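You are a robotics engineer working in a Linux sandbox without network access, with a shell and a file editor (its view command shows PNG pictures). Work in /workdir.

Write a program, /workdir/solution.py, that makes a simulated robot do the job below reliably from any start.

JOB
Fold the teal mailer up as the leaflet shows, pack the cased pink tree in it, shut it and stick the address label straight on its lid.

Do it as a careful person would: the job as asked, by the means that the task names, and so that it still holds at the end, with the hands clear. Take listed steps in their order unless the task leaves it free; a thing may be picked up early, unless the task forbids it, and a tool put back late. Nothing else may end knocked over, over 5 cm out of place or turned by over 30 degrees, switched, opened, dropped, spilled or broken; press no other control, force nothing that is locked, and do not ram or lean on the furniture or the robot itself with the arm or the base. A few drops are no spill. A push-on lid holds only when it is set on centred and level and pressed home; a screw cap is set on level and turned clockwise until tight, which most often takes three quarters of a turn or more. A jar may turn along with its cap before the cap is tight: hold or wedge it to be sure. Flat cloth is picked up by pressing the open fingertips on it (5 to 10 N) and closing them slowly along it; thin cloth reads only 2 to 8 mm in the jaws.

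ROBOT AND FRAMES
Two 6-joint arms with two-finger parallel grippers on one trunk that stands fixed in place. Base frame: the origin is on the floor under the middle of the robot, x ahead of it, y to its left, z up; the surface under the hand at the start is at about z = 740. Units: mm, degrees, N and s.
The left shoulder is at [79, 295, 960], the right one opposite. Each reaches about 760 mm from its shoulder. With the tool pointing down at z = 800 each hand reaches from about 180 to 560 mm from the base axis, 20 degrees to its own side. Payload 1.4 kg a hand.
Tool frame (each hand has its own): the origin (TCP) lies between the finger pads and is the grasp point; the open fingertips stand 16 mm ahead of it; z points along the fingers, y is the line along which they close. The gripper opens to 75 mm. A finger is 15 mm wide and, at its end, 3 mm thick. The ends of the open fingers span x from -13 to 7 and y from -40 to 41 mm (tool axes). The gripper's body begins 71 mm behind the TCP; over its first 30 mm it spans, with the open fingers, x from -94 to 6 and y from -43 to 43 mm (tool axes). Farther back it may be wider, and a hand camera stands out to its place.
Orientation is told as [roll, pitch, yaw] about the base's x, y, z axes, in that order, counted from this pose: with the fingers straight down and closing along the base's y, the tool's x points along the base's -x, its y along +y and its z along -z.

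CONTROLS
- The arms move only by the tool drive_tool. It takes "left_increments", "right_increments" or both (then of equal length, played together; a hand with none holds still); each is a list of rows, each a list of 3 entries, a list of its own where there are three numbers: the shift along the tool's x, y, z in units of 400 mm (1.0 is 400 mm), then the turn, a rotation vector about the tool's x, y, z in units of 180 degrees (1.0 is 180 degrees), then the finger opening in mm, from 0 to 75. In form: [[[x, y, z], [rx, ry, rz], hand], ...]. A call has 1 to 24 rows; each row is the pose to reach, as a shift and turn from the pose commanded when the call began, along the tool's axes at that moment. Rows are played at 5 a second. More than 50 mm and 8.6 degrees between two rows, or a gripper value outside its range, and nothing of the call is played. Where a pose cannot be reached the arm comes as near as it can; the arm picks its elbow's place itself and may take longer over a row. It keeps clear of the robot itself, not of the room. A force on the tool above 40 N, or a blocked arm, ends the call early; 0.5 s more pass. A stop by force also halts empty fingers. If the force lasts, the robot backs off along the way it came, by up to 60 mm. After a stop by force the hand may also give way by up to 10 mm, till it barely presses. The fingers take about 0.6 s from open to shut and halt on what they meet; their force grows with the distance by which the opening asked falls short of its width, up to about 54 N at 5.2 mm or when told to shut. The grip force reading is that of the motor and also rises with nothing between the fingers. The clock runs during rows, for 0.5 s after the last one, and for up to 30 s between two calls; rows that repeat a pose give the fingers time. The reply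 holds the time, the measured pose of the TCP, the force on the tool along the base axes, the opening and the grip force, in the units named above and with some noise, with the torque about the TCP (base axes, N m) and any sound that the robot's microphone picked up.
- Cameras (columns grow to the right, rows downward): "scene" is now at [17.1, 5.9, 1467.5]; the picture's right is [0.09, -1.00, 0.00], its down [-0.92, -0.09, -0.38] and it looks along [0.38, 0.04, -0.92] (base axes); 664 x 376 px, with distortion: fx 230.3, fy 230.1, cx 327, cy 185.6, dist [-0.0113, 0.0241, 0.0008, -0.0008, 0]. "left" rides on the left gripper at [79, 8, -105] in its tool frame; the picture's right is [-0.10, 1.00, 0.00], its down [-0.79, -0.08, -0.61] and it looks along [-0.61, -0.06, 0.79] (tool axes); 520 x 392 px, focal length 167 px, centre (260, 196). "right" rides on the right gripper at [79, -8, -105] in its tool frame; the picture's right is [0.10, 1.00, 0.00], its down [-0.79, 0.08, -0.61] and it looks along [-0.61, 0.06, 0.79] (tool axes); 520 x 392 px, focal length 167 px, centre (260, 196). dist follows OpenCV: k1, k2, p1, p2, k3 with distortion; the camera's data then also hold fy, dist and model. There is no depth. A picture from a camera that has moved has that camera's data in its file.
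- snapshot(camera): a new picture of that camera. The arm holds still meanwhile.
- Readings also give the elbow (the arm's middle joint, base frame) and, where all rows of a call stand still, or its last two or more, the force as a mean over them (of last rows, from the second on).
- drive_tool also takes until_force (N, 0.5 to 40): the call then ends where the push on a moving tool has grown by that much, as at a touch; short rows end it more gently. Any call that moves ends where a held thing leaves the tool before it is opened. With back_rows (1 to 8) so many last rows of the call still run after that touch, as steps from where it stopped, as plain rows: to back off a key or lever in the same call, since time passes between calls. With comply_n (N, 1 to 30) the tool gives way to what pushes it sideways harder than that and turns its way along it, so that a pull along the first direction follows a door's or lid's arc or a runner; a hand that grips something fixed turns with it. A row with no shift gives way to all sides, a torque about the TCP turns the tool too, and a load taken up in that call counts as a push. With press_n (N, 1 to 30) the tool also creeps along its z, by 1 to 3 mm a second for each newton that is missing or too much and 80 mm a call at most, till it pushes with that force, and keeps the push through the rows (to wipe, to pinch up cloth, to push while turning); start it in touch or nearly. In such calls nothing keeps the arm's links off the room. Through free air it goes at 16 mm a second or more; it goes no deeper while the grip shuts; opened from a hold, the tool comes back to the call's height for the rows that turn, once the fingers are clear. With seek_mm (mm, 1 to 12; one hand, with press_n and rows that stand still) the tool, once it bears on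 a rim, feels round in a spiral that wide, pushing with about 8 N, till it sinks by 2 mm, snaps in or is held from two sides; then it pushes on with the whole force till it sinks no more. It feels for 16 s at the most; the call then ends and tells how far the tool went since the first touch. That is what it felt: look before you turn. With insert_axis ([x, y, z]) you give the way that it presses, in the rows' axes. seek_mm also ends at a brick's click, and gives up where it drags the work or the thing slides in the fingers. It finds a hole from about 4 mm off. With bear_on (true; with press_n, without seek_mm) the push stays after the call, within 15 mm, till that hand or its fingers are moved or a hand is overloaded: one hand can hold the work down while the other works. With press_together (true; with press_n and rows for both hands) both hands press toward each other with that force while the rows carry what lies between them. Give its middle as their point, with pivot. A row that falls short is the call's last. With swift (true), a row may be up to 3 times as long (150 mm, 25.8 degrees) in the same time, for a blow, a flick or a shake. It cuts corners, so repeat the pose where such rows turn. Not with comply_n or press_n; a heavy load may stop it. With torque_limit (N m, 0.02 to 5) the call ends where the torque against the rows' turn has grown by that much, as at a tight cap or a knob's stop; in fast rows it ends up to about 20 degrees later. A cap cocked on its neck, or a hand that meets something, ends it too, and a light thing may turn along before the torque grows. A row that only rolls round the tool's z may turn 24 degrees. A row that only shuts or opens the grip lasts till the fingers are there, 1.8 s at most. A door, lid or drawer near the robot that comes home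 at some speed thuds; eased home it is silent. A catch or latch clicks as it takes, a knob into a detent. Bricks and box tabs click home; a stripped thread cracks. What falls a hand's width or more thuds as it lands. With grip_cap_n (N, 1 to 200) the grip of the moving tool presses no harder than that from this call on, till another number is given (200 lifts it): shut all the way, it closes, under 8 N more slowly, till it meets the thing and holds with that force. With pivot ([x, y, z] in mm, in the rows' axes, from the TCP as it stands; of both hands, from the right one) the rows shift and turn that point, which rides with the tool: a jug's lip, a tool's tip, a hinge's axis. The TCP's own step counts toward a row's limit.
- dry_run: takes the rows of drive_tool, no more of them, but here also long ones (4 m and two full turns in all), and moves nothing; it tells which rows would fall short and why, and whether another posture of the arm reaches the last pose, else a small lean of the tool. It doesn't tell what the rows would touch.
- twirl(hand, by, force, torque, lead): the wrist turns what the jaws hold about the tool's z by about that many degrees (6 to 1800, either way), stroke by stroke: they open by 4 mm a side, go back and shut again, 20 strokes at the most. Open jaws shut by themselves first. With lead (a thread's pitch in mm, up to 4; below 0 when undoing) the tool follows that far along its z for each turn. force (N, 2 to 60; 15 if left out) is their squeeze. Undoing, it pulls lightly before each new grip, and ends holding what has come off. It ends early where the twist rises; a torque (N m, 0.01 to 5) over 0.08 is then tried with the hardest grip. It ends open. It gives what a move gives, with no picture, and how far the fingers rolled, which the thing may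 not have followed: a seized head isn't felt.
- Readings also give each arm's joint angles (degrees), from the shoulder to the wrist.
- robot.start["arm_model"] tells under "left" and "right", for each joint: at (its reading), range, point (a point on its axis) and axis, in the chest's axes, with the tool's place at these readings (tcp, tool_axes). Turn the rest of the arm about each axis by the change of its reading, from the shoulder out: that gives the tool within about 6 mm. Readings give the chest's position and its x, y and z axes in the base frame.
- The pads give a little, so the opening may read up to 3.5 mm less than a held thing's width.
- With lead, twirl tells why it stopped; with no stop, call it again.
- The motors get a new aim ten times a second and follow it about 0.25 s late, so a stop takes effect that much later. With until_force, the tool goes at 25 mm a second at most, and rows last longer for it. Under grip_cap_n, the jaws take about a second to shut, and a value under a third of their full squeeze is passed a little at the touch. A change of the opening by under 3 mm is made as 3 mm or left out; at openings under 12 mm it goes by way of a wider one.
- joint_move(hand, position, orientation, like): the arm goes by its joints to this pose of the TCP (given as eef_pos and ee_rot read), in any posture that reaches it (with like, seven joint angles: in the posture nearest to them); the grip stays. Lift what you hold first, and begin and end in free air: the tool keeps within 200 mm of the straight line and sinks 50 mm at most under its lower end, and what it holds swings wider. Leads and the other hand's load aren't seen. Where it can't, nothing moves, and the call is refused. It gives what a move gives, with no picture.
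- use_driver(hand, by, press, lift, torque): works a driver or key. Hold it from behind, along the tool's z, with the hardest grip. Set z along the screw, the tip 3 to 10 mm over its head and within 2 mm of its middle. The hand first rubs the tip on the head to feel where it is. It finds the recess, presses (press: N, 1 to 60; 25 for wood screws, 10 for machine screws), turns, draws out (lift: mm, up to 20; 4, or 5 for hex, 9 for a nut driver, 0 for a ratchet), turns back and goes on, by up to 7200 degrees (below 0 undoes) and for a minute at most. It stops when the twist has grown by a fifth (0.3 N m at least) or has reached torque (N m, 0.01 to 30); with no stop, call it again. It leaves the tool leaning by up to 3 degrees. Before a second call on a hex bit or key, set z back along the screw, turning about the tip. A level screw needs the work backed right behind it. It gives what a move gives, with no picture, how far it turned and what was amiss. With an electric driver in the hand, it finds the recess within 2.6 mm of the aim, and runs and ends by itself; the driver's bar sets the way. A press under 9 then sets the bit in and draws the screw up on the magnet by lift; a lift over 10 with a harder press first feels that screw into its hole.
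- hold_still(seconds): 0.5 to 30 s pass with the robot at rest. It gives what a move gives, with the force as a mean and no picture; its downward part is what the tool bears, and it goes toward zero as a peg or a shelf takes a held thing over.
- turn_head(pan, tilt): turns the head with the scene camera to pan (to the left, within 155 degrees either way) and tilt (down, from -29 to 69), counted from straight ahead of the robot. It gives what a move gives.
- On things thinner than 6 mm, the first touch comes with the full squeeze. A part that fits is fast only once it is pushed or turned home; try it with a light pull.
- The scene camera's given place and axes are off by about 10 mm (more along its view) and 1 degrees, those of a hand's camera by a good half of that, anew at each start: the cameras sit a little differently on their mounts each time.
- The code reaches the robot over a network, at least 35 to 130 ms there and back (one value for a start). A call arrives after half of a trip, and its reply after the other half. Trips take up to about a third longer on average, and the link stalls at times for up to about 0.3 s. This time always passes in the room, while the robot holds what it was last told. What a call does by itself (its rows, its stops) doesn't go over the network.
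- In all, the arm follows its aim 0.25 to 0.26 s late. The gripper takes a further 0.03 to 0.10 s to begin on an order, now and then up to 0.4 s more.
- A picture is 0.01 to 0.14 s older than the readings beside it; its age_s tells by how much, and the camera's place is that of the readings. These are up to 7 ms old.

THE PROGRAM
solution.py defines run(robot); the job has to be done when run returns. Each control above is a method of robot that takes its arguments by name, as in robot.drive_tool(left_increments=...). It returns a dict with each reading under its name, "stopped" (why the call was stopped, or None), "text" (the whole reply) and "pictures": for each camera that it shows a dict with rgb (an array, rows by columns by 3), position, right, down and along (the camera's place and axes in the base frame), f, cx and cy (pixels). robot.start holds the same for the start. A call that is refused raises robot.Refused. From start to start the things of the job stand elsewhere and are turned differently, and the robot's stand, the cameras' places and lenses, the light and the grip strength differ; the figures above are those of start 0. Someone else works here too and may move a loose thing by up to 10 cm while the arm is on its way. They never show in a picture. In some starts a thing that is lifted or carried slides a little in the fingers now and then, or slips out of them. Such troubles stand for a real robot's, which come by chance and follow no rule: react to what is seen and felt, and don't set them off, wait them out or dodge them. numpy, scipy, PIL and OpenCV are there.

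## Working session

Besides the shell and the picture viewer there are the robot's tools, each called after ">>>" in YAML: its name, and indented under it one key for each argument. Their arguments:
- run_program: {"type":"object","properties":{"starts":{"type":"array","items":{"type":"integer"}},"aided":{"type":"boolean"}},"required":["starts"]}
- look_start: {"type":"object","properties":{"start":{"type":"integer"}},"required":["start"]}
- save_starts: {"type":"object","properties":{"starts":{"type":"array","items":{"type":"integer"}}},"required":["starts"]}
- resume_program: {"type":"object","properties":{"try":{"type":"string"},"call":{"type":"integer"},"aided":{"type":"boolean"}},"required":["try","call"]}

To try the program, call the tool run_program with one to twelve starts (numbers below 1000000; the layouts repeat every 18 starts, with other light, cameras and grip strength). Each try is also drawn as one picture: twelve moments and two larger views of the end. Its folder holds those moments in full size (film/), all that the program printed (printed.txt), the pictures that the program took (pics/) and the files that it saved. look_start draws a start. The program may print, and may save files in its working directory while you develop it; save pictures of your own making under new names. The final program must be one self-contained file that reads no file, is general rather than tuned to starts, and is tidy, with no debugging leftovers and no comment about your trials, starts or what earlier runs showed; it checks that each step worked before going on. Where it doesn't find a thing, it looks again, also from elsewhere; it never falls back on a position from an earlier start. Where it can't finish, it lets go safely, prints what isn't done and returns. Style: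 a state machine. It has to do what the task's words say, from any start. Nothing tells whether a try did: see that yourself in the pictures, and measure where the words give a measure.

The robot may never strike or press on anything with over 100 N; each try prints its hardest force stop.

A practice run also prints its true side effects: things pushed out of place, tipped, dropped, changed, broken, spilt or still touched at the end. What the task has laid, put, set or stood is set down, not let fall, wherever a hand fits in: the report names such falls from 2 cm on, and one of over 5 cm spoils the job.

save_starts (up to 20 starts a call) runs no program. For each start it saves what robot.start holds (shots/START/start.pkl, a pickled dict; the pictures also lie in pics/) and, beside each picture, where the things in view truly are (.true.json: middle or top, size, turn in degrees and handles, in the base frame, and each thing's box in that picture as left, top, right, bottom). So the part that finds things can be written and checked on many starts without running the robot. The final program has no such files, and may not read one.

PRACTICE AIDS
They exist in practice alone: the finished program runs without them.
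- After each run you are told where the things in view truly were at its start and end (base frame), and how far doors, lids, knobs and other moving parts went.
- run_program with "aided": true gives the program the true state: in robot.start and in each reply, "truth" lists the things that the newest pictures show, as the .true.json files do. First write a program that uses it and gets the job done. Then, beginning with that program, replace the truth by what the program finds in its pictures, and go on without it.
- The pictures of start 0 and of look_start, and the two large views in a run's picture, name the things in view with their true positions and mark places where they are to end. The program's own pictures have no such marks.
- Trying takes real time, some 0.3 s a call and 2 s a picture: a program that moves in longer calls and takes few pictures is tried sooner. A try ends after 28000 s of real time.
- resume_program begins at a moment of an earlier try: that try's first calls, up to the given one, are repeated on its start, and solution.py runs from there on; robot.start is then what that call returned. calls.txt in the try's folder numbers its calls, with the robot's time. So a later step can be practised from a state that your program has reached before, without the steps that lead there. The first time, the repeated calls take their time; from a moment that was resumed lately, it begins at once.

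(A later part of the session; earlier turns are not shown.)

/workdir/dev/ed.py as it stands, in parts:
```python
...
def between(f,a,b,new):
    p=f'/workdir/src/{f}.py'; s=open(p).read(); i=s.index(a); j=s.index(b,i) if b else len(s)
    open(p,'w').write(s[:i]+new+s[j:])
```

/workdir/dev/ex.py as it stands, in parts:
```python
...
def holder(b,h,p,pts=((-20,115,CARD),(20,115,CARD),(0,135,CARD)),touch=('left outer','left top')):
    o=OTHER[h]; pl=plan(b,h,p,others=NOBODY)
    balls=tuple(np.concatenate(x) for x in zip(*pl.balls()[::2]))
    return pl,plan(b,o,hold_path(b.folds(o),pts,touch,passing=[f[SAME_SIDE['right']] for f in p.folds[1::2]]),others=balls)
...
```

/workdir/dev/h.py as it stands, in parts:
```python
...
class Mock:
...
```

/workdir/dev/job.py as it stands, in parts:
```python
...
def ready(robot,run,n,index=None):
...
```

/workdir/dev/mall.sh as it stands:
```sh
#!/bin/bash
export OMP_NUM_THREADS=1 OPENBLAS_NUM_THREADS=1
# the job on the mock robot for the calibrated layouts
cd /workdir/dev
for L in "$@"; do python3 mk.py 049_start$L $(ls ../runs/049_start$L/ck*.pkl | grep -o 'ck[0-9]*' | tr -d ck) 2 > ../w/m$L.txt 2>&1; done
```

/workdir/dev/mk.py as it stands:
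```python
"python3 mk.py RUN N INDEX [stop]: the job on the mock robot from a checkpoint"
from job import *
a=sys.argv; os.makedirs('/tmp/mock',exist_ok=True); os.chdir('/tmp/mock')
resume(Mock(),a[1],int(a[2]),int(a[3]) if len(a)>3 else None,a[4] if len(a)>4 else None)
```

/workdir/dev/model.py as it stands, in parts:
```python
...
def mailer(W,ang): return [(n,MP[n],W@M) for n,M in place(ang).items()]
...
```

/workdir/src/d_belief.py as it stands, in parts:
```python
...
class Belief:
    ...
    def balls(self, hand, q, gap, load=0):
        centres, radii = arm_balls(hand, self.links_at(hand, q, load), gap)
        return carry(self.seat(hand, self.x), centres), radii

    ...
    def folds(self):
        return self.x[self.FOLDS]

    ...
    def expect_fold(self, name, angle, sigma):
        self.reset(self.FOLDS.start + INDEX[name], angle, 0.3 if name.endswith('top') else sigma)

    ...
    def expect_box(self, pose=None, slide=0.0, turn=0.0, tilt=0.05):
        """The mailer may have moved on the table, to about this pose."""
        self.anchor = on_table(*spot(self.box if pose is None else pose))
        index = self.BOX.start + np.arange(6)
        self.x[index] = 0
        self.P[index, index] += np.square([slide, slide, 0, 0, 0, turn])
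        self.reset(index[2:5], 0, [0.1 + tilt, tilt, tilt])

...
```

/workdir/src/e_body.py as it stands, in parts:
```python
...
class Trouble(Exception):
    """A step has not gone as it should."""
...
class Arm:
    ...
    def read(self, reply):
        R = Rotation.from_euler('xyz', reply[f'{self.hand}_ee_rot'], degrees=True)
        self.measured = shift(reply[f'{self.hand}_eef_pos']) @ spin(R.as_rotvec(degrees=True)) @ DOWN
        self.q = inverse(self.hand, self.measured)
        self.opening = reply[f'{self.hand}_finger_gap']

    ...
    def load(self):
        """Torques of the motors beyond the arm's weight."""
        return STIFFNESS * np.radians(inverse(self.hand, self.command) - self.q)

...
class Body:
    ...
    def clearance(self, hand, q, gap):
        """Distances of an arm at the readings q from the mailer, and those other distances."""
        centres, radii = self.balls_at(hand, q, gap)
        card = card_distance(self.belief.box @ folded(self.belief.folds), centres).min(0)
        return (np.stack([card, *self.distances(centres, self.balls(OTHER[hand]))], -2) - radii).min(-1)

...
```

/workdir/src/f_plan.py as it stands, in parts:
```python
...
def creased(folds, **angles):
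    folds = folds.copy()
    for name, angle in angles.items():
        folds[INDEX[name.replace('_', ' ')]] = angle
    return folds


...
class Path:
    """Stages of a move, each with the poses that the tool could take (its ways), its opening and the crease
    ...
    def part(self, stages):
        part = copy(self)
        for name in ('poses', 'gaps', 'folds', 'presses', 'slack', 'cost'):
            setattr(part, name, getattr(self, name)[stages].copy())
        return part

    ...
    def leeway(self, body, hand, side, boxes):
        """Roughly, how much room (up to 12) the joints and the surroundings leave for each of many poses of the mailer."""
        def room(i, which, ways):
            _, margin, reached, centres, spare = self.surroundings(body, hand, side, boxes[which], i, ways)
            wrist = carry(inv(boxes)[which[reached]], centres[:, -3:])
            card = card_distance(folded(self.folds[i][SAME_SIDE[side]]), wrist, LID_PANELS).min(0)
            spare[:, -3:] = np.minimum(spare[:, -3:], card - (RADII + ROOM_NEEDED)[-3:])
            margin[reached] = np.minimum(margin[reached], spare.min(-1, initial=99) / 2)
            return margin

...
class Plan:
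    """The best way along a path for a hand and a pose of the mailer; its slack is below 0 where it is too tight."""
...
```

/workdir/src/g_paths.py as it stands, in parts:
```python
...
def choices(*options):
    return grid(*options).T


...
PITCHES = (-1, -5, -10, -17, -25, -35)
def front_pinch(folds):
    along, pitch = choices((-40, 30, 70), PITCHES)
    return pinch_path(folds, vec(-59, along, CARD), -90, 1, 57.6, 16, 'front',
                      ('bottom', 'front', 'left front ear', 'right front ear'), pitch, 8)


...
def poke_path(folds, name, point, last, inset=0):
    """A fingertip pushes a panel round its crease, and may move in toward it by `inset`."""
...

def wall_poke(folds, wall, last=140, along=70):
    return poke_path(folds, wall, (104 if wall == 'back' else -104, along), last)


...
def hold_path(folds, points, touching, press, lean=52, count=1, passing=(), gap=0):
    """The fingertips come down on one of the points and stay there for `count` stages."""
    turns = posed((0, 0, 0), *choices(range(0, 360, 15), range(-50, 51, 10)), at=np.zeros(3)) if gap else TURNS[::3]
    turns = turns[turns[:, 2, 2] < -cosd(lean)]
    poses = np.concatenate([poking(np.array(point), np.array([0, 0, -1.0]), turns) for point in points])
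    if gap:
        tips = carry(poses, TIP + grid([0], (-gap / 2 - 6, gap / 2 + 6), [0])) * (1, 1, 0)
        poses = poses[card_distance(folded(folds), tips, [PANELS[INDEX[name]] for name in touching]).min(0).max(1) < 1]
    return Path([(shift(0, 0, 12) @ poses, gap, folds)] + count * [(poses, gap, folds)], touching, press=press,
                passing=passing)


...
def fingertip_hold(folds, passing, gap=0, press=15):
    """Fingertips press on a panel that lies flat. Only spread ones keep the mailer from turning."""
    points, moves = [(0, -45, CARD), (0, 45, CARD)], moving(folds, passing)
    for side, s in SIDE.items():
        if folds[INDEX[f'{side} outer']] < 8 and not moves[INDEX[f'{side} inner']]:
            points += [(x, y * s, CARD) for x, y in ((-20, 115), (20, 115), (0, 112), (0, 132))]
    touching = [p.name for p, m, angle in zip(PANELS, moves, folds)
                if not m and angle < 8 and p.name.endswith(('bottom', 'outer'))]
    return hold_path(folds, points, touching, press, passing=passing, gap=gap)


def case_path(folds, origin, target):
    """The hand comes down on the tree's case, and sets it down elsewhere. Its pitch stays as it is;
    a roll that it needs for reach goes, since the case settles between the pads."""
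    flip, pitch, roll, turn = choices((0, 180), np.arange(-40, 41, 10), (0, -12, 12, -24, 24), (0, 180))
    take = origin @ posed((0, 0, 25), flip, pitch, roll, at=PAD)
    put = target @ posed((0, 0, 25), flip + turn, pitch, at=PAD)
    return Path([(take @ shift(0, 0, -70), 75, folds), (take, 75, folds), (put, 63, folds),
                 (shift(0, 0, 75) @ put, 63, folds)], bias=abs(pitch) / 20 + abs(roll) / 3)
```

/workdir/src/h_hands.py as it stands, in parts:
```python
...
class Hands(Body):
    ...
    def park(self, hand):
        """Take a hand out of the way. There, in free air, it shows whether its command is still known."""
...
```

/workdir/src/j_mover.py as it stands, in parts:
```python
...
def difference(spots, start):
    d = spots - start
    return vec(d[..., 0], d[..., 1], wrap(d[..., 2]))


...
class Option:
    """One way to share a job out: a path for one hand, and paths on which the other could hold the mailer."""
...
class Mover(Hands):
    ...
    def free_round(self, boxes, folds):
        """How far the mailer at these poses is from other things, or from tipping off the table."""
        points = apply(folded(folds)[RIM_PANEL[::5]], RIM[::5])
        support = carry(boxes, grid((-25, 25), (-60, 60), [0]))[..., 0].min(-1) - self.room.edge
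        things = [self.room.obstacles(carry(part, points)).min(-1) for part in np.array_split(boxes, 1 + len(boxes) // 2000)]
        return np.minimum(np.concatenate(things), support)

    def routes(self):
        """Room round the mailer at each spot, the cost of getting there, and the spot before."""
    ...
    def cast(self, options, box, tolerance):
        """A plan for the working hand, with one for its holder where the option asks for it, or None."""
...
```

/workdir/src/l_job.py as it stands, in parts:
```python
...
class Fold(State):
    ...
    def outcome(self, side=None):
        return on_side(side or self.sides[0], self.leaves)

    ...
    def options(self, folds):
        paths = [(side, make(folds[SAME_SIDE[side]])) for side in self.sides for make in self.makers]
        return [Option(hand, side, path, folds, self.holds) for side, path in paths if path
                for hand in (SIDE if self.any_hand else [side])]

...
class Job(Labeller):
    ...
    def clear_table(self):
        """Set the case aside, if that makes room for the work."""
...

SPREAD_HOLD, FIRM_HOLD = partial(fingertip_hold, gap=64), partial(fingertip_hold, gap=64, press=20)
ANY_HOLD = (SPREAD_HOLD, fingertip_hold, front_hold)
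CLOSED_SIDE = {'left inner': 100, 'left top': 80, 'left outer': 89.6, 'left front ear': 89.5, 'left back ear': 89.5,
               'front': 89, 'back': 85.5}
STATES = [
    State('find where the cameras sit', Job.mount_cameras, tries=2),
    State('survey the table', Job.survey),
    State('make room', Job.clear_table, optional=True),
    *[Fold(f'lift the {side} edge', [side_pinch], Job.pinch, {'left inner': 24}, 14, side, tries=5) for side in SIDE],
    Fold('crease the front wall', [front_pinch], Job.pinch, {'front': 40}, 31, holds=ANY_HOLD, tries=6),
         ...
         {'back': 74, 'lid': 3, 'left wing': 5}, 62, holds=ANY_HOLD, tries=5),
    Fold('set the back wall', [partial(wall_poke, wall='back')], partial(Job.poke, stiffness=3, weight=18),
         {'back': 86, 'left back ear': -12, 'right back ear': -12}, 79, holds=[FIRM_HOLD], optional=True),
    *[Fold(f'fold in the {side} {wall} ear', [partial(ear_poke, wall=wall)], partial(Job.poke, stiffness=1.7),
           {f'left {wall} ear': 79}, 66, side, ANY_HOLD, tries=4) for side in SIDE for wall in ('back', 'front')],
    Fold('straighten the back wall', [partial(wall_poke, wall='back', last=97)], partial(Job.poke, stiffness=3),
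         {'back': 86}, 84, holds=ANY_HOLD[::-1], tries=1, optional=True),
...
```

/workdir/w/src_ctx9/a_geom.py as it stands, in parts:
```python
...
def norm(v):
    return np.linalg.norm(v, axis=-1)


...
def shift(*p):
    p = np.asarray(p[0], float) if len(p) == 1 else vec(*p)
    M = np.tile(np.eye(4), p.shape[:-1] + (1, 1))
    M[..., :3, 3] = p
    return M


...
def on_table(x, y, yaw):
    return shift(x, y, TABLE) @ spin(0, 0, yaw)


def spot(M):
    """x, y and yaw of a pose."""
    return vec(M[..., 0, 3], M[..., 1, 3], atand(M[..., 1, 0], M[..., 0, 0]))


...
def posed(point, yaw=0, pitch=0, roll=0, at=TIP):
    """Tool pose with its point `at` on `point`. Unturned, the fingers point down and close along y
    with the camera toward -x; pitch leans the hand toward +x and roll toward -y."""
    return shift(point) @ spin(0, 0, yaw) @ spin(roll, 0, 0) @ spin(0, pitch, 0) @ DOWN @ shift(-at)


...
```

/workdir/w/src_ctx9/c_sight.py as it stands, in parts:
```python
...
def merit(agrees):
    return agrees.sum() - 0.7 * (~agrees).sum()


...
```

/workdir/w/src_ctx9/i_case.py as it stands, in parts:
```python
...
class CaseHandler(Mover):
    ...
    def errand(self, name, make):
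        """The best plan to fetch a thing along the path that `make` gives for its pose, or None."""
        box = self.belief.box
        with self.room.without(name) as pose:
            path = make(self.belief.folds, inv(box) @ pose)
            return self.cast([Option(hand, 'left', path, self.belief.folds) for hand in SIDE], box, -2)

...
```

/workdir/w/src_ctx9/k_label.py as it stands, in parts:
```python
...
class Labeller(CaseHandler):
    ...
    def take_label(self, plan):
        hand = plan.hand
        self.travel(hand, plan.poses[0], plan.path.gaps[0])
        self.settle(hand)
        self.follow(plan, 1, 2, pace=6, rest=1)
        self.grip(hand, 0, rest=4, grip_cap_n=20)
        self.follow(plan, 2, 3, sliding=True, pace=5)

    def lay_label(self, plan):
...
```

View /workdir/shots/11/pics/000_scene.png

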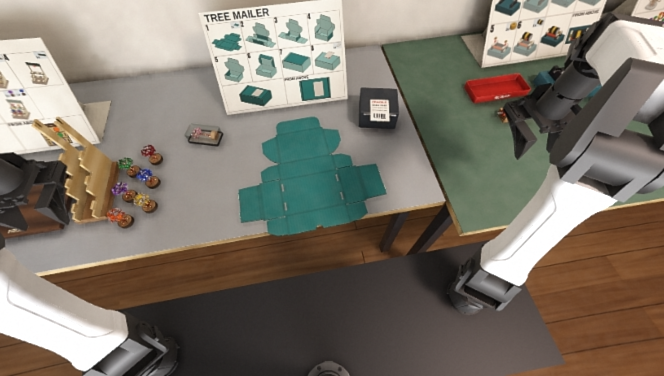

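```bash
cd /workdir/dev; export OMP_NUM_THREADS=1 OPENBLAS_NUM_THREADS=1; cp -r ../src ../w/src_ctx10; cat ed.py; python3 - <<'E'
from ed import *
G='/workdir/src/g_paths.py'; L='/workdir/src/l_job.py'
import os
def sb(f,a,b):
    s=open(f).read(); assert s.count(a)==1,(a,s.count(a)); open(f,'w').write(s.replace(a,b))
sb(G,"""(0, -12, 12, -24, 24), (0, 180))
    take = origin @ posed((0, 0, 25), flip, pitch, roll, at=PAD)
    put = target @ posed((0, 0, 25), flip + turn, pitch, at=PAD)
""","""(0, -12, 12, -22, 22, -30, 30), (0, 180))
    middle = vec(0, 0, 25 + abs(roll) / 5)
    take = origin @ posed(middle, flip, pitch, roll, at=PAD)
    put = target @ posed(middle, flip + turn, pitch, at=PAD)
""")
sb(G,"""def wall_poke(folds, wall, last=140, along=70):
    return poke_path(folds, wall, (104 if wall == 'back' else -104, along), last)
""","""def back_poke(folds, along, last=140):
    \"\"\"The higher the push and the nearer to the middle, the less it turns the mailer.\"\"\"
    return poke_path(folds, 'back', (114, along), last)
""")
sb(G,"""    return Path([(shift(0, 0, 12) @ poses, gap, folds)] + count * [(poses, gap, folds)], touching, press=press,
                passing=passing)
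""","""    if len(poses):
        return Path([(shift(0, 0, 12) @ poses, gap, folds)] + count * [(poses, gap, folds)], touching, press=press,
                    passing=passing)
""")
sb(G,"((-20, 115), (20, 115), (0, 112), (0, 132))","((-20, 115), (20, 115), (0, 112), (0, 132), (-15, 137))")
sb(G,"along, pitch = choices((-40, 30, 70), PITCHES)","along, pitch = choices((-40, 30, 70), PITCHES[:4 if folds[INDEX['front']] < 6 else None])")
sb(L,"""SPREAD_HOLD, FIRM_HOLD = partial(fingertip_hold, gap=64), partial(fingertip_hold, gap=64, press=20)
ANY_HOLD = (SPREAD_HOLD, fingertip_hold, front_hold)
""","""ANY_HOLD = [partial(fingertip_hold, gap=gap) for gap in (64, 44, 0)] + [front_hold]
FIRM_HOLD = [partial(fingertip_hold, gap=gap, press=20) for gap in (44, 0)]
""")
sb(L,"[partial(wall_poke, wall='back')], partial(Job.poke, stiffness=3, weight=18),","[partial(back_poke, along=y) for y in (0, 35)],\n         partial(Job.poke, stiffness=2.5, weight=15),")
sb(L,"holds=[FIRM_HOLD], optional=True","holds=FIRM_HOLD, optional=True")
sb(L,"[partial(wall_poke, wall='back', last=97)], partial(Job.poke, stiffness=3),","[partial(back_poke, along=y, last=97) for y in (35, 70)],\n         partial(Job.poke, stiffness=2.5),")
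E
(./mall.sh 11 0 3 & ./mall.sh 5 12 1; wait); for L in 11 0 3 5 12 1; do echo L$L; grep -v '^[0-9].*True\|advance\|MOCK clear' ../w/m$L.txt | cut -c1-130 | awk '/use|spot/{printf "%s;", $0; next}{print "\n" $0}' | sed 's/  */ /g' | cut -c1-1500; done
```

```text
def sub(f,a,b,n=1):
    p=f'/workdir/src/{f}.py'; s=open(p).read()
    assert s.count(a)>=1,(f,a)
    if n==1: assert s.count(a)==1,(f,a,s.count(a))
    open(p,'w').write(s.replace(a,b))
def between(f,a,b,new):
    p=f'/workdir/src/{f}.py'; s=open(p).read(); i=s.index(a); j=s.index(b,i) if b else len(s)
    open(p,'w').write(s[:i]+new+s[j:])
Still running in the background as job /tmp/bash_jobs.1000/ab1f82f71773 (pid 4179).
```

```bash
J=/tmp/bash_jobs.1000/ab1f82f71773; cat $J/rc; cat $J/stdout | tail -60; cat $J/stderr | tail; ps aux | grep mk.py | head
```

```text
0
 use ll 2 [[0, -1, -2], [0, -1, 47]] at [351. 5. -18.] 0s; use rr 2 [[0, -1, 2], [0, -1, -47]] at [351. 5. -18.] 0s; use rr 2 [[90, -1, -2], [90, -1, 47]] hold bottom 64 6 at [351. 5. -18.] 6s;
120-148 [5] crease the front wall: False | front ?/24 | est 351 5 -18 6s
 use rr 2 [[90, -10, -2], [90, -10, 47]] hold bottom 64 6 at [351. 5. -18.] 6s; use rr 2 [[90, -25, -15], [90, -25, -4]] at [351. 5. -18.] 0s; use rr 2 [[86, -1, 2], [86, -1, -47]] hold bottom 64 6 at [351. 5. -18.] 6s; spot [380. 120. -10.] 30s; use rr 5 [[24, -12, 62], [83, -73, 16]] hold bottom 0 6 at [380. 120. -10.] 120s; use rr 1 [[0, 20, 60], [0, 20, 60]] hold bottom 44 0 at [380. 120. -10.] 11s; spot [380. -20. 0.] 24s; use ll 0 [[30, 30, -20], [30, -20, -50]] hold bottom 64 5 at [380. -20. 0.] 38s; use ll 1 [[75, 10, -40], [60, 20, -30]] hold bottom 64 6 at [380. -20. 0.] 4s; use rr 0 [[-15, 20, 20], [-15, -30, 50]] hold bottom 64 6 at [379. -20. 0.] 5s; use rr 1 [[-90, 30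, 30], [-60, 20, 30]] hold bottom 64 6 at [379. -20. 0.] 4s; use ll 3 [[30, 40, -50], [30, 40, -50]] hold front 26 32 at [379. -20. 0.] 7s;
419-444 [14] straighten the back wall: False | front ?/85 | est 379 -20 0 7s
 use ll 1 [[0, -22, -58], [0, -22, 2]] hold front 26 1 at [379. -20. 0.] 0s; use ll 13 [[0, -30, -42], [0, -30, 0]] hold front 26 4 at [379. -20. 0.] 0s; use rr 1 [[0, -22, 58], [0, -22, -2]] hold front 26 2 at [378. -21. 0.] 0s; use rr 1 [[0, -30, 42], [0, -30, 0]] hold front 26 4 at [378. -21. 0.] 0s; spot [ 340. -140. 30.] 6s; use ll 3 [[-90, -30, 0], [-90, -30, 0]] at [ 340. -140. 30.] 8s;
 case to [ 340. -140. 120.] None
 use rr 0 [[30, -20, 0], [30, -30, 0]] hold lid 34 6 at [ 340. -140. 30.] 2s; use ll 3 [[15, 30, -50], [15, -20, -60]] hold tuck 30 4 at [ 340. -140. 30.] 1s; use rr 0 [[-30, 10, 10], [-30, -10, 60]] hold tuck 30 5 at [ 340. -140. 30.] 1s; use ll 0 [[-90, -40, -21], [-90, -40, 1]] at [ 340. -140. 30.] 0s;
The mailer is folded, packed, shut and labelled.
L12

 case to [575. 445. 75.] None
 use ll 2 [[0, -1, -2], [0, -1, 47]] at [367. 135. -16.] 0s; spot [400. 120. 40.] 60s; use rr 3 [[0, -17, 2], [0, -17, -47]] at [399. 120. 40.] 63s; use ll 2 [[-90, -1, 3], [-90, -1, -47]] hold bottom 64 6 at [399. 120. 40.] 6s;
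154-182 [5] crease the front wall: False | front ?/23 | est 399 120 40 6s
 use ll 2 [[-90, -10, 3], [-90, -10, -47]] hold bottom 64 4 at [399. 120. 40.] 6s; use ll 18 [[-90, -25, 15], [-90, -25, 4]] at [399. 119. 40.] 0s; use ll 2 [[-86, -1, -2], [-86, -1, 47]] hold bottom 64 5 at [399. 119. 40.] 6s; use ll 1 [[-24, -12, -62], [-77, -69, -27]] hold bottom 64 3 at [399. 119. 40.] 28s;
259-295 [8] raise the back wall: False | back ?/58 Lwing ?/5 | est 399 119 40 29s
 use ll 8 [[-90, -35, -29], [-90, -35, -13]] hold bottom 0 7 at [399. 119. 40.] 19s; use ll 4 [[-30, 10, -60], [-30, 10, -60]] hold bottom 0 6 at [399. 119. 40.] 10s; use ll 2 [[15, 30, -20], [30, -30, -40]] hold bottom 64 6 at [398. 119. 40.] 4s; use ll 2 [[-135, 30, 10], [-150, -40, 40]] hold bottom 64 5 at [398. 119. 40.] 4s; spot [420. 180. -20.] 14s; use rr 2 [[15, 10, 50], [-15, -30, 50]] hold bottom 64 6 at [420. 180. -20.] 27s; use rr 3 [[150, 10, -30], [150, -40, -50]] hold bottom 64 6 at [420. 180. -20.] 4s; use rr 3 [[0, 20, 60], [0, 20, 60]] hold front 26 11 at [419. 180. -20.] 7s;
473-497 [14] straighten the back wall: False | front ?/85 | est 419 180 -20 7s
 spot [460. 120. 10.] 1s; use ll 1 [[0, -28, -58], [0, -28, 2]] hold front 26 6 at [460. 120. 10.] 2s; use ll 13 [[0, -30, -42], [0, -30, 0]] hold front 26 5 at [460. 120. 10.] 0s;
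607-607 [18] crease the top of the right side: TROUBLE | | est 459 120 10 5s

crease the top of the right side: there is no place where the hands can do it

610-610 [18] crease the top of the right side: TROUBLE | | est 459 120 10 5s

crease the top of the right side: there is no place where the hands can do it

613-613 [18] crease the top of the right side: TROUBLE | | est 459 120 10 5s

crease the top of the right side: there is no place where the hands can do it

616-616 [18] crease the top of the right side: TROUBLE | | est 459 120 10 5s

crease the top of the right side: there is no place where the hands can do it

Not done: crease the top of the right side; close the right side; press the right side home; pack the tree; bend the tuck flap; be
L1

 case to [660. 355. 0.] None

56-56 [3] lift the left edge: TROUBLE | | est 235 84 -13 1s

lift the left edge: there is no place where the hands can do it

59-59 [3] lift the left edge: TROUBLE | | est 235 84 -13 0s

lift the left edge: there is no place where the hands can do it

62-62 [3] lift the left edge: TROUBLE | | est 235 84 -13 0s

lift the left edge: there is no place where the hands can do it

65-65 [3] lift the left edge: TROUBLE | | est 235 84 -13 0s

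lift the left edge: there is no place where the hands can do it

68-68 [3] lift the left edge: TROUBLE | | est 235 84 -13 1s

lift the left edge: there is no place where the hands can do it

Not done: lift the left edge; lift the right edge; crease the front wall; raise the front wall; crease the back wall; raise the ba
agent     4272  0.0  0.0   4320  2616 ?        S    21:09   0:00 grep mk.py
```

```bash
cd /workdir/dev; cat > ms.py <<'E'
"compact summary of mock outputs"
import sys,re
for L in sys.argv[1:]:
    out=[]; last=None
    for l in open(f'/workdir/w/m{L}.txt'):
        l=re.sub(r'\s+',' ',l.strip())
        m=re.match(r'\d+-\d+ \[(\d+)\] .*?: (\w+)',l)
        if m:
            if m[2]!='True': out.append(f'[{m[1]}]{m[2][0]}')
            elif out and out[-1].startswith('>'): out[-1]+=f'[{m[1]}]'
        elif l.startswith('spot'): out.append('>'+l[5:].split(']')[0].replace('.','').replace('[ ','[')+']')
        elif l.startswith(('use','advance','case to','MOCK clear')): pass
        elif l!=last and l: out.append(l[:70]); last=l
    print('L'+L,' '.join(out))
E
python3 ms.py 11 0 3 5 12 1; cat > t58.py <<'E'
from job import *
b=ready(Mock(),'049_start1',36,2); b.clear_table()
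free,cost,_=b.routes(); print('edge',b.room.edge,'free here',b.free_round(b.belief.box[None],b.belief.folds),'min cost',cost[free>8].min(),(free>8).sum(),spot(b.room.leaflet),spot(b.room.feeder))
E
OMP_NUM_THREADS=1 python3 t58.py; ls ../runs/095_start1 | head -20; grep -h '' ../runs/095_start1/printed.txt | head
```

```text
L11 >[380 -20 20] [5]F >[400 -40 -10][12][13] [14]F >[400 -160 40][21][22][23] >[400 -140 -30][24][26] [27]T lay the label on the lid: no free way for the right hand The mailer is folded, packed, shut and labelled.
L0 >[380 40 20][3][4] [5]F [8]F >[420 -80 -30][12][13] [14]F >[400 40 10][18][19][20] >[340 -20 20][21][22][23][24][26][27][28] The mailer is folded, packed, shut and labelled.
L3 >[360 60 20][3][4] [5]F [8]F >[420 140 -20][11][12][13] [14]F >[380 -20 -20][15][16][17] [18]T crease the top of the right side: there is no place where the hands ca [18]T [18]T [18]T Not done: crease the top of the right side; close the right side; pres
L5 [5]F >[380 120 -10][8][9] >[380 -20 0][10][11][12][13] [14]F >[340 -140 30][21][22][23][24][26][27][28] The mailer is folded, packed, shut and labelled.
L12 >[400 120 40][4] [5]F [8]F >[420 180 -20][12][13] [14]F >[460 120 10][15][16][17] [18]T crease the top of the right side: there is no place where the hands ca [18]T [18]T [18]T Not done: crease the top of the right side; close the right side; pres
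L1 [3]T lift the left edge: there is no place where the hands can do it [3]T [3]T [3]T [3]T Not done: lift the left edge; lift the right edge; crease the front wa
  MOCK clear left [ 80.2 -23.7   9.1  71.9 490.1]
  case to [660. 355.   0.] None
edge 300.0 free here [-103.7] min cost 69780.28347960016 3258 [733.3  21.4   1.8] [ 608.6 -261.4   -9.8]
calls.txt
film.png
printed.txt
solution.py
```

```bash
cd /workdir/dev; ls ../shots | tr '\n' ' '; ls ../runs/049_start1 | head -40 | tr '\n' ' '; python3 mont.py /tmp/a.jpg 3 0.75 ../shots/{0,1,2,3,4,5,6,7,8,9,10,11,12,13,14,15,16,17}/pics/000_scene.png; cat mont.py
```

```text
0 1 10 11 12 13 14 15 16 17 2 3 4 5 6 7 8 9 calls.txt ck36.pkl film.png fit017.pkl fit017_scene.jpg fit019.pkl fit019_left.jpg fit021.pkl fit021_left.jpg fit023.pkl fit023_left.jpg fit025.pkl fit025_left.jpg fit028.pkl fit028_right.jpg fit030.pkl fit030_right.jpg fit032.pkl fit032_right.jpg fit034.pkl fit034_right.jpg left0.pkl left1.pkl printed.txt right0.pkl right1.pkl scene0.pkl scene1.pkl solution.py import sys,cv2,numpy as np,glob,os
# usage: mont.py out cols scale files...
def mont(out,cols,sc,files):
    ims=[]
    for f in files:
        im=cv2.imread(f) if isinstance(f,str) else f
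        im=cv2.resize(im,None,fx=sc,fy=sc,interpolation=cv2.INTER_CUBIC if sc>1 else cv2.INTER_AREA)
        if isinstance(f,str): cv2.putText(im,os.path.basename(f)[:-4],(3,14),0,0.5,(0,255,255),1)
        ims.append(im)
    H=max(i.shape[0] for i in ims);W=max(i.shape[1] for i in ims)
    rows=(len(ims)+cols-1)//cols
    o=np.zeros((rows*H,cols*W,3),np.uint8)
    for k,i in enumerate(ims): o[k//cols*H:k//cols*H+i.shape[0],k%cols*W:k%cols*W+i.shape[1]]=i
    cv2.imwrite(out,o)
if __name__=='__main__': mont(sys.argv[1],int(sys.argv[2]),float(sys.argv[3]),sys.argv[4:])
```

View /tmp/a.jpg

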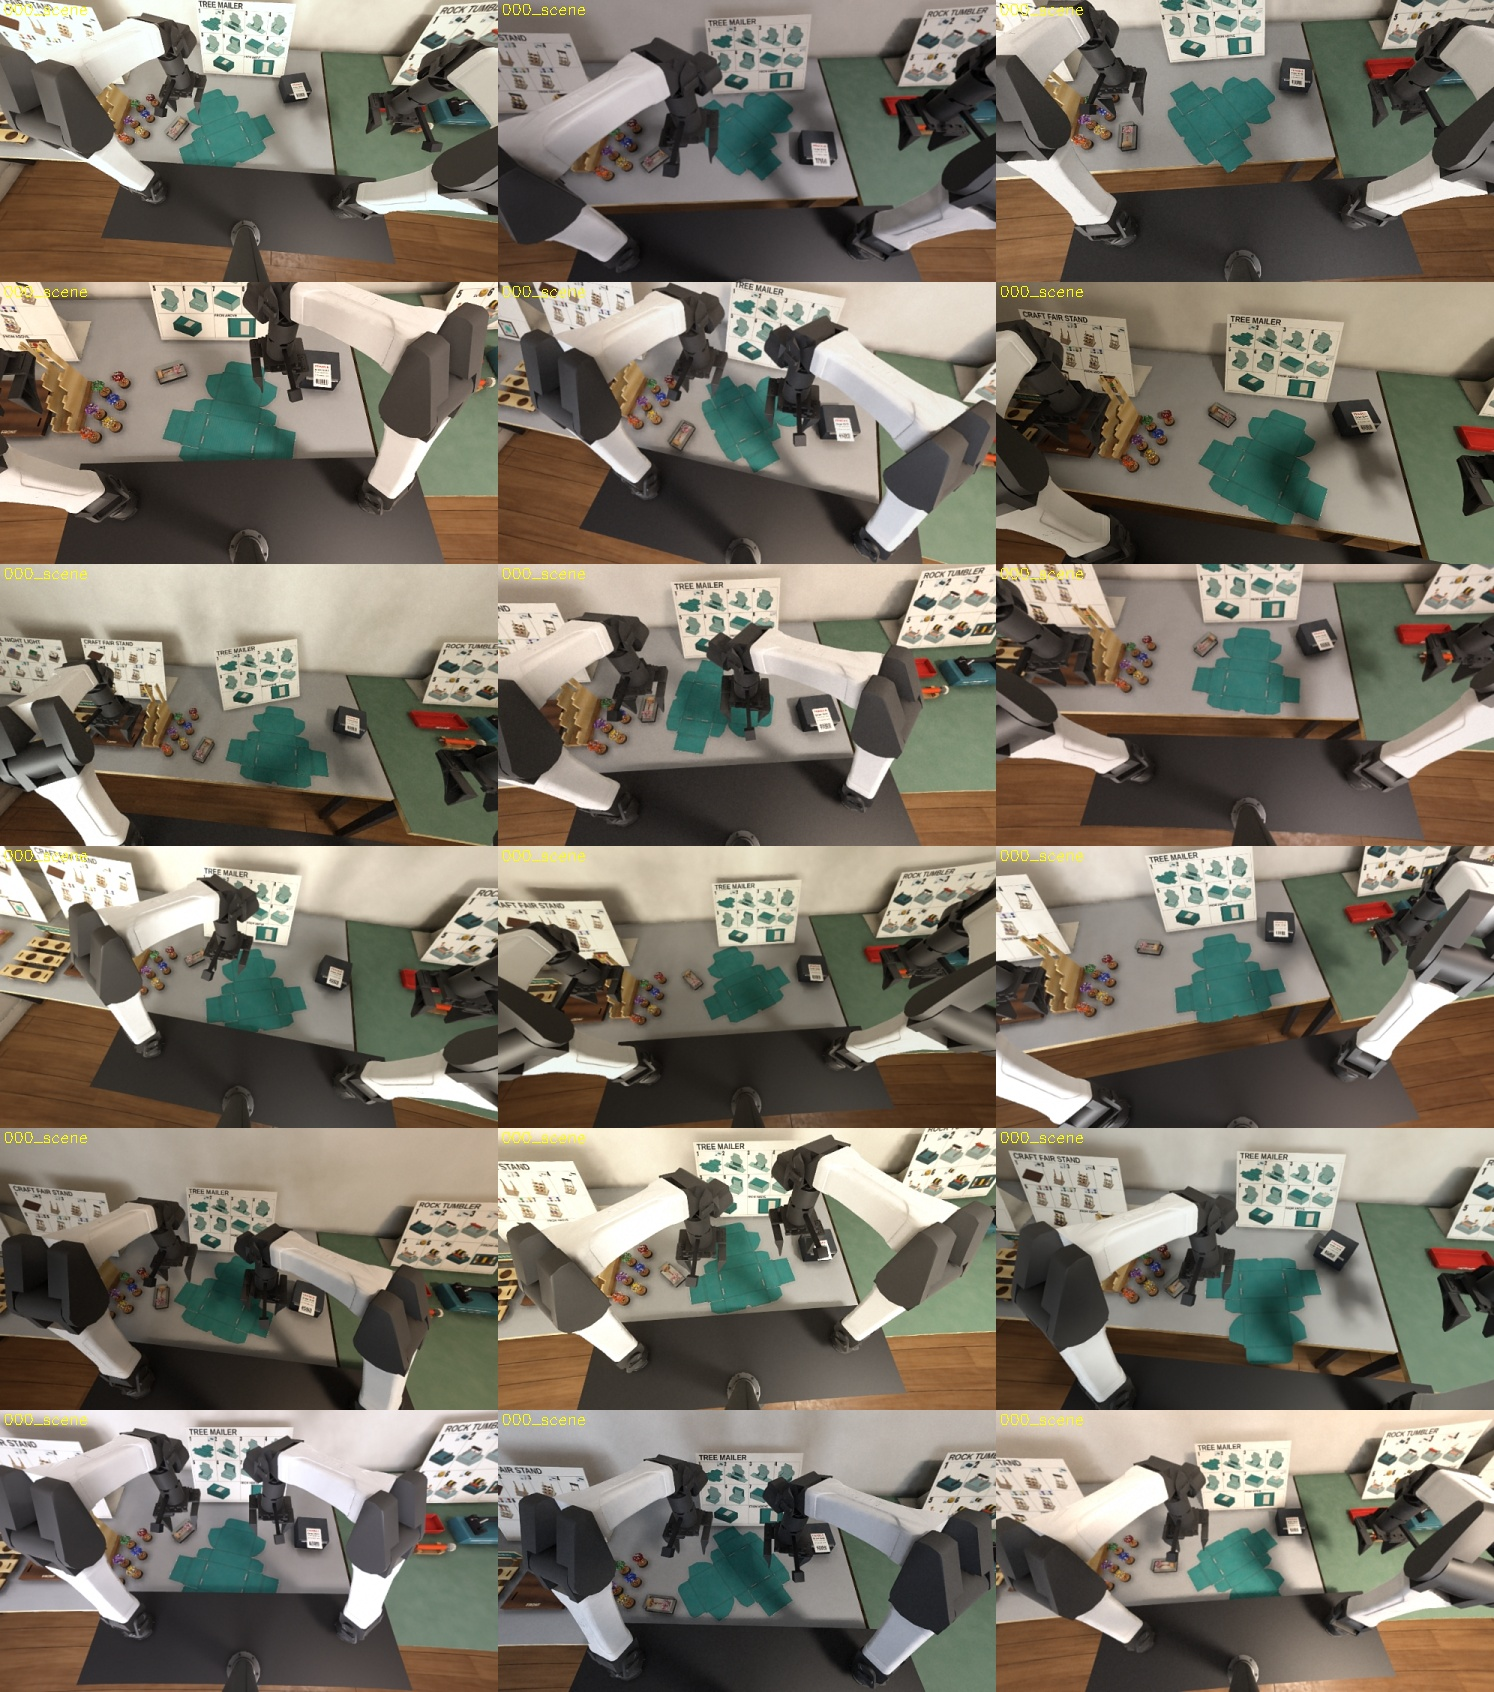

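```bash
cd /workdir/dev; export OMP_NUM_THREADS=1 OPENBLAS_NUM_THREADS=1; cat > t59.py <<'E'
from job import *
import sys
def staged(L,n,index,box=(400,20,0)):
  b=ready(Mock(),f'049_start{L}',n,2); b.clear_table()
  f=b.belief.folds
  for s in STATES[:index]:
    if isinstance(s,Fold): f=creased(f,**s.outcome())
  for p,a in zip(PANELS,f): b.belief.expect_fold(p.name,a,1) if a else 0
  b.belief.expect_box(on_table(*box),1,1); b.index=index
  return b
if __name__=='__main__':
 for L,n in {0:42,3:40,12:38,15:36}.items():
  b=staged(L,n,18); o=STATES[18].options(b.belief.folds)[0]
  free,cost,_=b.routes(); sp=np.flatnonzero((free>8)&(cost<5e3)&(abs(SPOTS[:,2])<=60))
  W=o.path.leeway(b,'right','right',BOXES[sp]); H=o.holds[0].leeway(b,'left','left',BOXES[sp])
  k=(W>1)&(H>1); print(L,spot(b.room.feeder),len(sp),'worker',(W>1).sum(),'holder',(H>1).sum(),'both',k.sum(),'ways',(o.path.slack[0]>=0).sum(),o.path.slack.max())
  for i in sp[k][np.argsort(-np.minimum(W,H)[k])][:40:4]:
    p=Plan(b,'right','right',o.path,BOXES[i],NOBODY); c=b.cast([o],BOXES[i],-30); print('   ',SPOTS[i],W[sp==i],H[sp==i],round(p.slack,1),c and round(c.holder.slack,1))
E
python3 t59.py 2>&1 | grep -v 'MOCK\|case to'
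```

```text
0 [ 547.6 -184.    15.7] 3743 worker 402 holder 3348 both 402 ways 9 3.732447946084436
    [320. 260.  30.] [12.] [12.] 2.2 None
    [440.  20.   0.] [12.] [12.] 2.2 0.4
    [400. 140.  10.] [12.] [12.] 2.2 -3.2
    [380. -80.  20.] [12.] [12.] 2.2 1.7
    [400.   0.  10.] [12.] [12.] 2.2 3.7
    [400.  60.  10.] [12.] [12.] 2.2 3.7
    [420. -20.  10.] [12.] [12.] 2.2 3.7
    [420. -40.   0.] [12.] [12.] 2.2 3.7
    [400. -20.  10.] [12.] [12.] 2.2 3.7
    [380. -20.  20.] [12.] [12.] 2.2 3.7
3 [ 442.  -251.6   -5.1] 3219 worker 159 holder 2917 both 159 ways 9 3.732447946084436
    [280. 200.  50.] [12.] [12.] 2.2 None
    [300. 240.  40.] [12.] [12.] 2.2 None
    [320. 260.  40.] [12.] [12.] 2.2 None
    [320. 220.  40.] [12.] [12.] 2.2 None
    [360. 240.  30.] [12.] [12.] 2.2 0.2
    [280. 280.  50.] [11.7] [12.] 2.2 None
    [380. 240.  40.] [10.4] [12.] 2.2 -14.8
    [260. 300.  50.] [10.] [11.] 2.2 None
    [260. 220.  50.] [9.4] [11.] 2.2 None
    [360. 200.  40.] [9.2] [12.] 2.2 -29.0
12 [ 381.6 -202.   -12.1] 0 worker 0 holder 0 both 0 ways 9 3.732447946084436
15 [ 385.4 -265.6   -1.8] 2847 worker 151 holder 2569 both 151 ways 9 3.732447946084436
    [320. 220.  40.] [12.] [12.] 2.2 None
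    [300. 280.  40.] [12.] [12.] 2.2 None
    [360. 200.  40.] [12.] [12.] 2.2 None
    [340. 260.  40.] [12.] [12.] 2.2 None
    [380. 200.  40.] [12.] [12.] 2.2 -26.4
    [340. 260.  30.] [11.8] [12.] 2.2 None
    [380. 220.  30.] [11.5] [12.] 2.2 3.2
    [260. 260.  50.] [12.] [11.] 2.2 None
    [260. 240.  50.] [12.] [11.] 2.2 None
    [380. 240.  40.] [10.6] [12.] 2.2 -27.1
```

```bash
cd /workdir/dev; export OMP_NUM_THREADS=1 OPENBLAS_NUM_THREADS=1; cat > t60.py <<'E'
from t59 import *
for L,n in {3:40,12:38,15:36,7:36}.items():
  b=staged(L,n,18,(440,130,10)); o=STATES[18].options(b.belief.folds)[0]
  free,cost,_=b.routes(); sp=np.flatnonzero((free>8)&(cost<5e3)&(abs(SPOTS[:,2])<=60))
  W=o.path.leeway(b,'right','right',BOXES[sp]); sp=sp[W>1]
  print(L,spot(b.room.feeder).round(),'worker',len(sp))
  t=time.time()
  for name,holds in (('front',[front_hold]),('tip',[fingertip_hold]),('spread',[partial(fingertip_hold,gap=44)])):
    o2=Option('right','right',o.path,b.belief.folds,holds)
    ok=[i for i in sp if b.cast([o2],BOXES[i],0)]
    print('   ',name,len(ok),(o2.holds[0].slack[-1]>=0).sum(),SPOTS[ok].min(0) if ok else '',SPOTS[ok].max(0) if ok else '',f'{time.time()-t:.0f}s',flush=True)
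E
python3 t60.py 2>&1 | grep -v 'MOCK\|case to'
```

```text
3 [ 442. -252.   -5.] worker 159
    front 22 46 [340. 180.  20.] [460. 240.  40.] 8s
    tip 0 24   16s
    spread 0 16   23s
12 [ 382. -202.  -12.] worker 63
    front 5 46 [380. 220.  30.] [440. 240.  40.] 3s
    tip 0 24   6s
    spread 0 16   9s
15 [ 385. -266.   -2.] worker 151
    front 29 46 [360. 160.  20.] [460. 240.  40.] 8s
    tip 0 24   16s
    spread 0 16   23s
7 [ 321. -289.    8.] worker 215
    front 53 46 [360. 120.  10.] [520. 240.  40.] 10s
    tip 0 24   20s
    spread 0 16   29s
```

```bash
cd /workdir/dev; export OMP_NUM_THREADS=1 OPENBLAS_NUM_THREADS=1; cat > t61.py <<'E'
from t59 import *
for L,n in {12:38,3:40}.items():
  b=staged(L,n,18,(440,130,10)); o=STATES[18].options(b.belief.folds)[0]
  free,cost,_=b.routes(); sp=np.flatnonzero((free>8)&(cost<5e3)&(abs(SPOTS[:,2])<=60))
  W=o.path.leeway(b,'right','right',BOXES[sp]); sp=sp[W>1]
  ch=choices((-45, -35, -25, -15), (-10, -16, -22, -28)).T; print([(*ch[i],o.path.slack[0,i].round()) for i in range(16)])
  hc=choices((-50, -38, -26, 26, 38, 55), (1, -1), (-50, -42, -34, -24, -10, 5, 20, 35)).T
  cnt=0
  for i in sp:
    base=Plan(b,'right','right',o.path,BOXES[i],NOBODY); res=[]
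    for w in np.flatnonzero(base.slacks>=0):
      p=o.path.part(slice(None)); p.slack[:,np.arange(16)!=w]=-99
      pl=Plan(b,'right','right',p,BOXES[i],NOBODY); worker=tuple(np.concatenate(x) for x in zip(*pl.balls()))
      h=Plan(b,'left','left',o.holds[0],BOXES[i],2*[NOBODY]+[worker]); res.append((round(h.slack),w,h.ways[0] if h.slack>-99 else 0))
    if res:
      cnt+=max(res)[0]>=0
      if L==12 and i%3==0: print(SPOTS[i],'first',[r[0] for r in res if r[1]==base.ways[0]],'best',max(res)[0],ch[max(res)[1]],hc[max(res)[2]],len(res))
  print(L,'joint',cnt)
E
python3 t61.py 2>&1 | grep -v 'MOCK\|case to' | sed 's/np.float64//g'
```

```text
[((-45.0), (-10.0), (3.0)), ((-45.0), (-16.0), (-1.0)), ((-45.0), (-22.0), (-2.0)), ((-45.0), (-28.0), (2.0)), ((-35.0), (-10.0), (4.0)), ((-35.0), (-16.0), (2.0)), ((-35.0), (-22.0), (-3.0)), ((-35.0), (-28.0), (-4.0)), ((-25.0), (-10.0), (4.0)), ((-25.0), (-16.0), (4.0)), ((-25.0), (-22.0), (1.0)), ((-25.0), (-28.0), (-5.0)), ((-15.0), (-10.0), (-3.0)), ((-15.0), (-16.0), (4.0)), ((-15.0), (-22.0), (2.0)), ((-15.0), (-28.0), (-2.0))]
[320. 260.  30.] first [-76] best -76 [-45. -28.] [ 55.   1. -10.] 1
[340. 260.  30.] first [-73] best -73 [-45. -28.] [ 55.   1. -10.] 1
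[360. 240.  30.] first [-39] best -39 [-45. -28.] [26. -1. 20.] 1
[360. 260.  30.] first [-9] best -9 [-45. -28.] [ 38.   1. -34.] 1
[380. 240.  30.] first [2] best 2 [-45. -28.] [ 26.   1. -42.] 1
[400. 240.  30.] first [4] best 4 [-45. -28.] [ 26.   1. -42.] 1
[440. 220.  30.] first [4] best 4 [-45. -28.] [ 26.   1. -42.] 1
12 joint 5
[((-45.0), (-10.0), (3.0)), ((-45.0), (-16.0), (-1.0)), ((-45.0), (-22.0), (-2.0)), ((-45.0), (-28.0), (2.0)), ((-35.0), (-10.0), (4.0)), ((-35.0), (-16.0), (2.0)), ((-35.0), (-22.0), (-3.0)), ((-35.0), (-28.0), (-4.0)), ((-25.0), (-10.0), (4.0)), ((-25.0), (-16.0), (4.0)), ((-25.0), (-22.0), (1.0)), ((-25.0), (-28.0), (-5.0)), ((-15.0), (-10.0), (-3.0)), ((-15.0), (-16.0), (4.0)), ((-15.0), (-22.0), (2.0)), ((-15.0), (-28.0), (-2.0))]
3 joint 24
```

```bash
cd /workdir/dev; export OMP_NUM_THREADS=1 OPENBLAS_NUM_THREADS=1; cat ../src/d_belief.py | sed -n 1,75p; python3 - <<'E'
import json
d=json.load(open('/workdir/shots/12/pics/000_scene.true.json')); print(d.keys())
k=[k for k in d if isinstance(d[k],list)][0]
for t in d[k]:
    if 'mailer ' not in t['name'] or 'leaf' in t['name']: print({k:v for k,v in t.items() if k in('name','centre','yaw','size','top')})
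E
```

```text
from c_sight import *

# ---------------------------------------------------------------------------
# What is believed about the arms, the cameras and the mailer: one Kalman filter
# ---------------------------------------------------------------------------

PLATE = np.array([(1, 0, 0, -165), (-1, 0, 0, -80), (0, 1, 0, -410), (0, -1, 0, -410), (0, 0, 1, -852),
                  (0, 0, -1, 785)], float)   # the plate that carries both arms


class Belief:
    JOINTS = {'left': slice(0, 6), 'right': slice(6, 12)}
    SEAT = {'left': slice(12, 18), 'right': slice(18, 24)}
    STAND, SCENE, BOX, FOLDS = slice(24, 30), slice(30, 36), slice(36, 42), slice(42, 42 + len(PANELS))

    def __init__(self):
        sigma = np.r_[2 * [1.5, 1.5, 1.5, 2, 2, 2], 2 * [1.5, 1.5, 1.5, 0.3, 0.3, 0.3], 5, 5, 5, 0.5, 0.7, 0.5,
                      10, 10, 14, 1, 1, 1, 20, 20, 0.1, 0.03, 0.03, 4, np.full(len(PANELS), 0.2)]
        self.x, self.P = np.zeros(len(sigma)), np.diag(sigma ** 2)
        self.x[self.STAND][4] = -0.6
        self.anchor = on_table(0, 0, 0)
        self.locked = np.array([panel.name.endswith(('bottom', 'top')) for panel in PANELS])   # too narrow to be seen

    def seat(self, hand, x):
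        return nudge(x[..., self.STAND], (60, 0, 960)) @ nudge(x[..., self.SEAT[hand]], shoulder(hand))

    def links_at(self, hand, q, load, x=None):
        """The angles that the links truly have at the readings q."""
        x = self.x if x is None else x
        return q + x[..., self.JOINTS[hand]] - FLEX * (weight_torque(hand, q) + load)

    def tool(self, hand, q, load=0, x=None):
        x = self.x if x is None else x
        return self.seat(hand, x) @ forward(hand, self.links_at(hand, q, load, x))

    def joints(self, hand, M):
        """The readings at which the unloaded tool truly has the pose M."""
        q = inverse(hand, inv(self.seat(hand, self.x)) @ M) - self.x[self.JOINTS[hand]]
        return q + FLEX * weight_torque(hand, q)

    def balls(self, hand, q, gap, load=0):
        centres, radii = arm_balls(hand, self.links_at(hand, q, load), gap)
        return carry(self.seat(hand, self.x), centres), radii

    def scene(self, given, x=None):
        return given @ nudge((self.x if x is None else x)[..., self.SCENE])

    def box_at(self, x):
        return nudge(x[..., self.BOX], self.anchor[:3, 3]) @ self.anchor

    @property
    def box(self):
        return self.box_at(self.x)

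    @property
    def folds(self):
        return self.x[self.FOLDS]

    def fold(self, name):
        return self.folds[INDEX[name]]

    def reset(self, index, value, sigma):
        self.x[index], self.P[index, :], self.P[:, index] = value, 0, 0
        self.P[index, index] = np.square(sigma)

    def expect_fold(self, name, angle, sigma):
        self.reset(self.FOLDS.start + INDEX[name], angle, 0.3 if name.endswith('top') else sigma)

    def lock_fold(self, name, angle, sigma=0.5):
        self.expect_fold(name, angle, sigma)
        self.locked[INDEX[name]] = True

    def doubt(self, scale=1.0):
        """Creases that have been bent creep unless they are locked, and the mailer is easily nudged."""
        bent = np.minimum(abs(self.folds), 50)
dict_keys(['time_s', 'things'])
{'name': 'teal mailer', 'centre': [362.0, 139.0, 741.0], 'size': [176.0, 118.0, 3.0], 'yaw': -105.0}
{'name': 'cased pink tree', 'centre': [374.0, 405.0, 760.0], 'size': [100.0, 52.0, 41.0], 'yaw': -164.0}
{'name': 'address label', 'centre': [383.0, -198.0, 815.0], 'size': [56.0, 86.0, 0.0], 'yaw': -103.0}
```

```bash
cd /workdir/dev; export OMP_NUM_THREADS=1 OPENBLAS_NUM_THREADS=1; python3 - <<'E'
from ed import *
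between('j_mover',"        for tolerance in (0, -2):\n            left = merit","        raise Trouble('there is no place where","""        for tolerance in (0, -2):
            left = merit.copy()
            for _ in range(min(100, np.isfinite(merit).sum())):
                goal = left.argmax()
                if self.cast(options, BOXES[goal], tolerance):
                    return goal
                left -= 4 * np.exp(-(norm(difference(SPOTS, SPOTS[goal]) * EFFORT) / 45) ** 2)
                left[goal] = -np.inf
""")
E
grep -n -A8 '\[26\]' ../w/m11.txt | cut -c1-150; cat > t62.py <<'E'
from t59 import *
b=staged(11,40,27,(400,-140,-30)); b.room.tree=None
for s in SIDE: b.park(s)
print(spot(b.room.feeder))
p=b.errand('feeder',label_path); print(p.hand,p.slack,ypr(p.poses)); print(p.q.round())
try: b.take_label(p); b.lay_label(p)
except Trouble: traceback.print_exc()
for i in (0,2,3): print(b.clearance(p.hand,p.q[i],0))
E
python3 t62.py 2>&1 | tail -42
```

```text
60:768-798 [26] shut the lid: True | back ?/90 lid ?/90 tuck ?/89 | est 400 -140 -30 0s
61-  MOCK clear right [ 51.8  -4.3  61.   93.9 470.2]
62-  MOCK clear right [ 51.8  -4.3  69.9  93.9 470.2]
63-798-822 [27] lay the label on the lid: TROUBLE |  | est 400 -140 -30 4s
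64-lay the label on the lid: no free way for the right hand
65-830-851 [28] press the label down: True |  | est 400 -140 -30 0s
66-The mailer is folded, packed, shut and labelled.
Traceback (most recent call last):
  File "/workdir/dev/t62.py", line 6, in <module>
    try: b.take_label(p); b.lay_label(p)
                          ~~~~~~~~~~~^^^
  File "/workdir/src/k_label.py", line 72, in lay_label
    self.park(hand)
    ~~~~~~~~~^^^^^^
  File "/workdir/src/h_hands.py", line 27, in park
    self.travel(hand, pose)
    ~~~~~~~~~~~^^^^^^^^^^^^
  File "/workdir/src/e_body.py", line 285, in travel
    q = self.free_way(hand, start, end, arm.opening if len(arm.held) else arm.gap)
  File "/workdir/src/e_body.py", line 274, in free_way
    raise Trouble(f'no free way for the {hand} hand')
e_body.Trouble: no free way for the right hand
[ 626.4 -271.8  -11.8]
right 12.954134246802425 [[78, 0, -65], [78, 0, -65], [78, 0, -65], [60, 0, -54], [60, 0, -54], [60, 0, -54], [60, 0, -54], [60, 0, -54], [60, 0, -54], [60, 0, -54], [60, 0, -54], [60, 0, -54]]
[[ 17.  41. 127. -48. 118. -73.]
 [ 15.  46. 118. -44. 115. -75.]
 [ 16.  29. 123. -33. 117. -74.]
 [ 49.  20. 116.  31. 143. -14.]
 [ 49.  26. 119.  23. 143. -14.]
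 [ 49.  26. 120.  22. 143. -14.]
 [ 50.  29. 120.  21. 143. -12.]
 [ 51.  31. 121.  19. 144. -10.]
 [ 52.  33. 121.  17. 144. -10.]
 [ 52.  34. 121.  17. 144.  -9.]
 [ 57.  35. 119.  25. 144.  -1.]
 [ 60.  32. 117.  33. 144.   4.]]
  MOCK clear right [ 51.7  -4.3  61.   93.9 470.5]
  MOCK clear right [ 51.7  -4.3  69.9  93.9 470.5]
[ 24.3  21.2  75.9  97.  -35.3]
[ 89.1  70.7 144.9 102.7  -9.4]
[ 90.3 213.3 149.7  90.8 -35.2]
```

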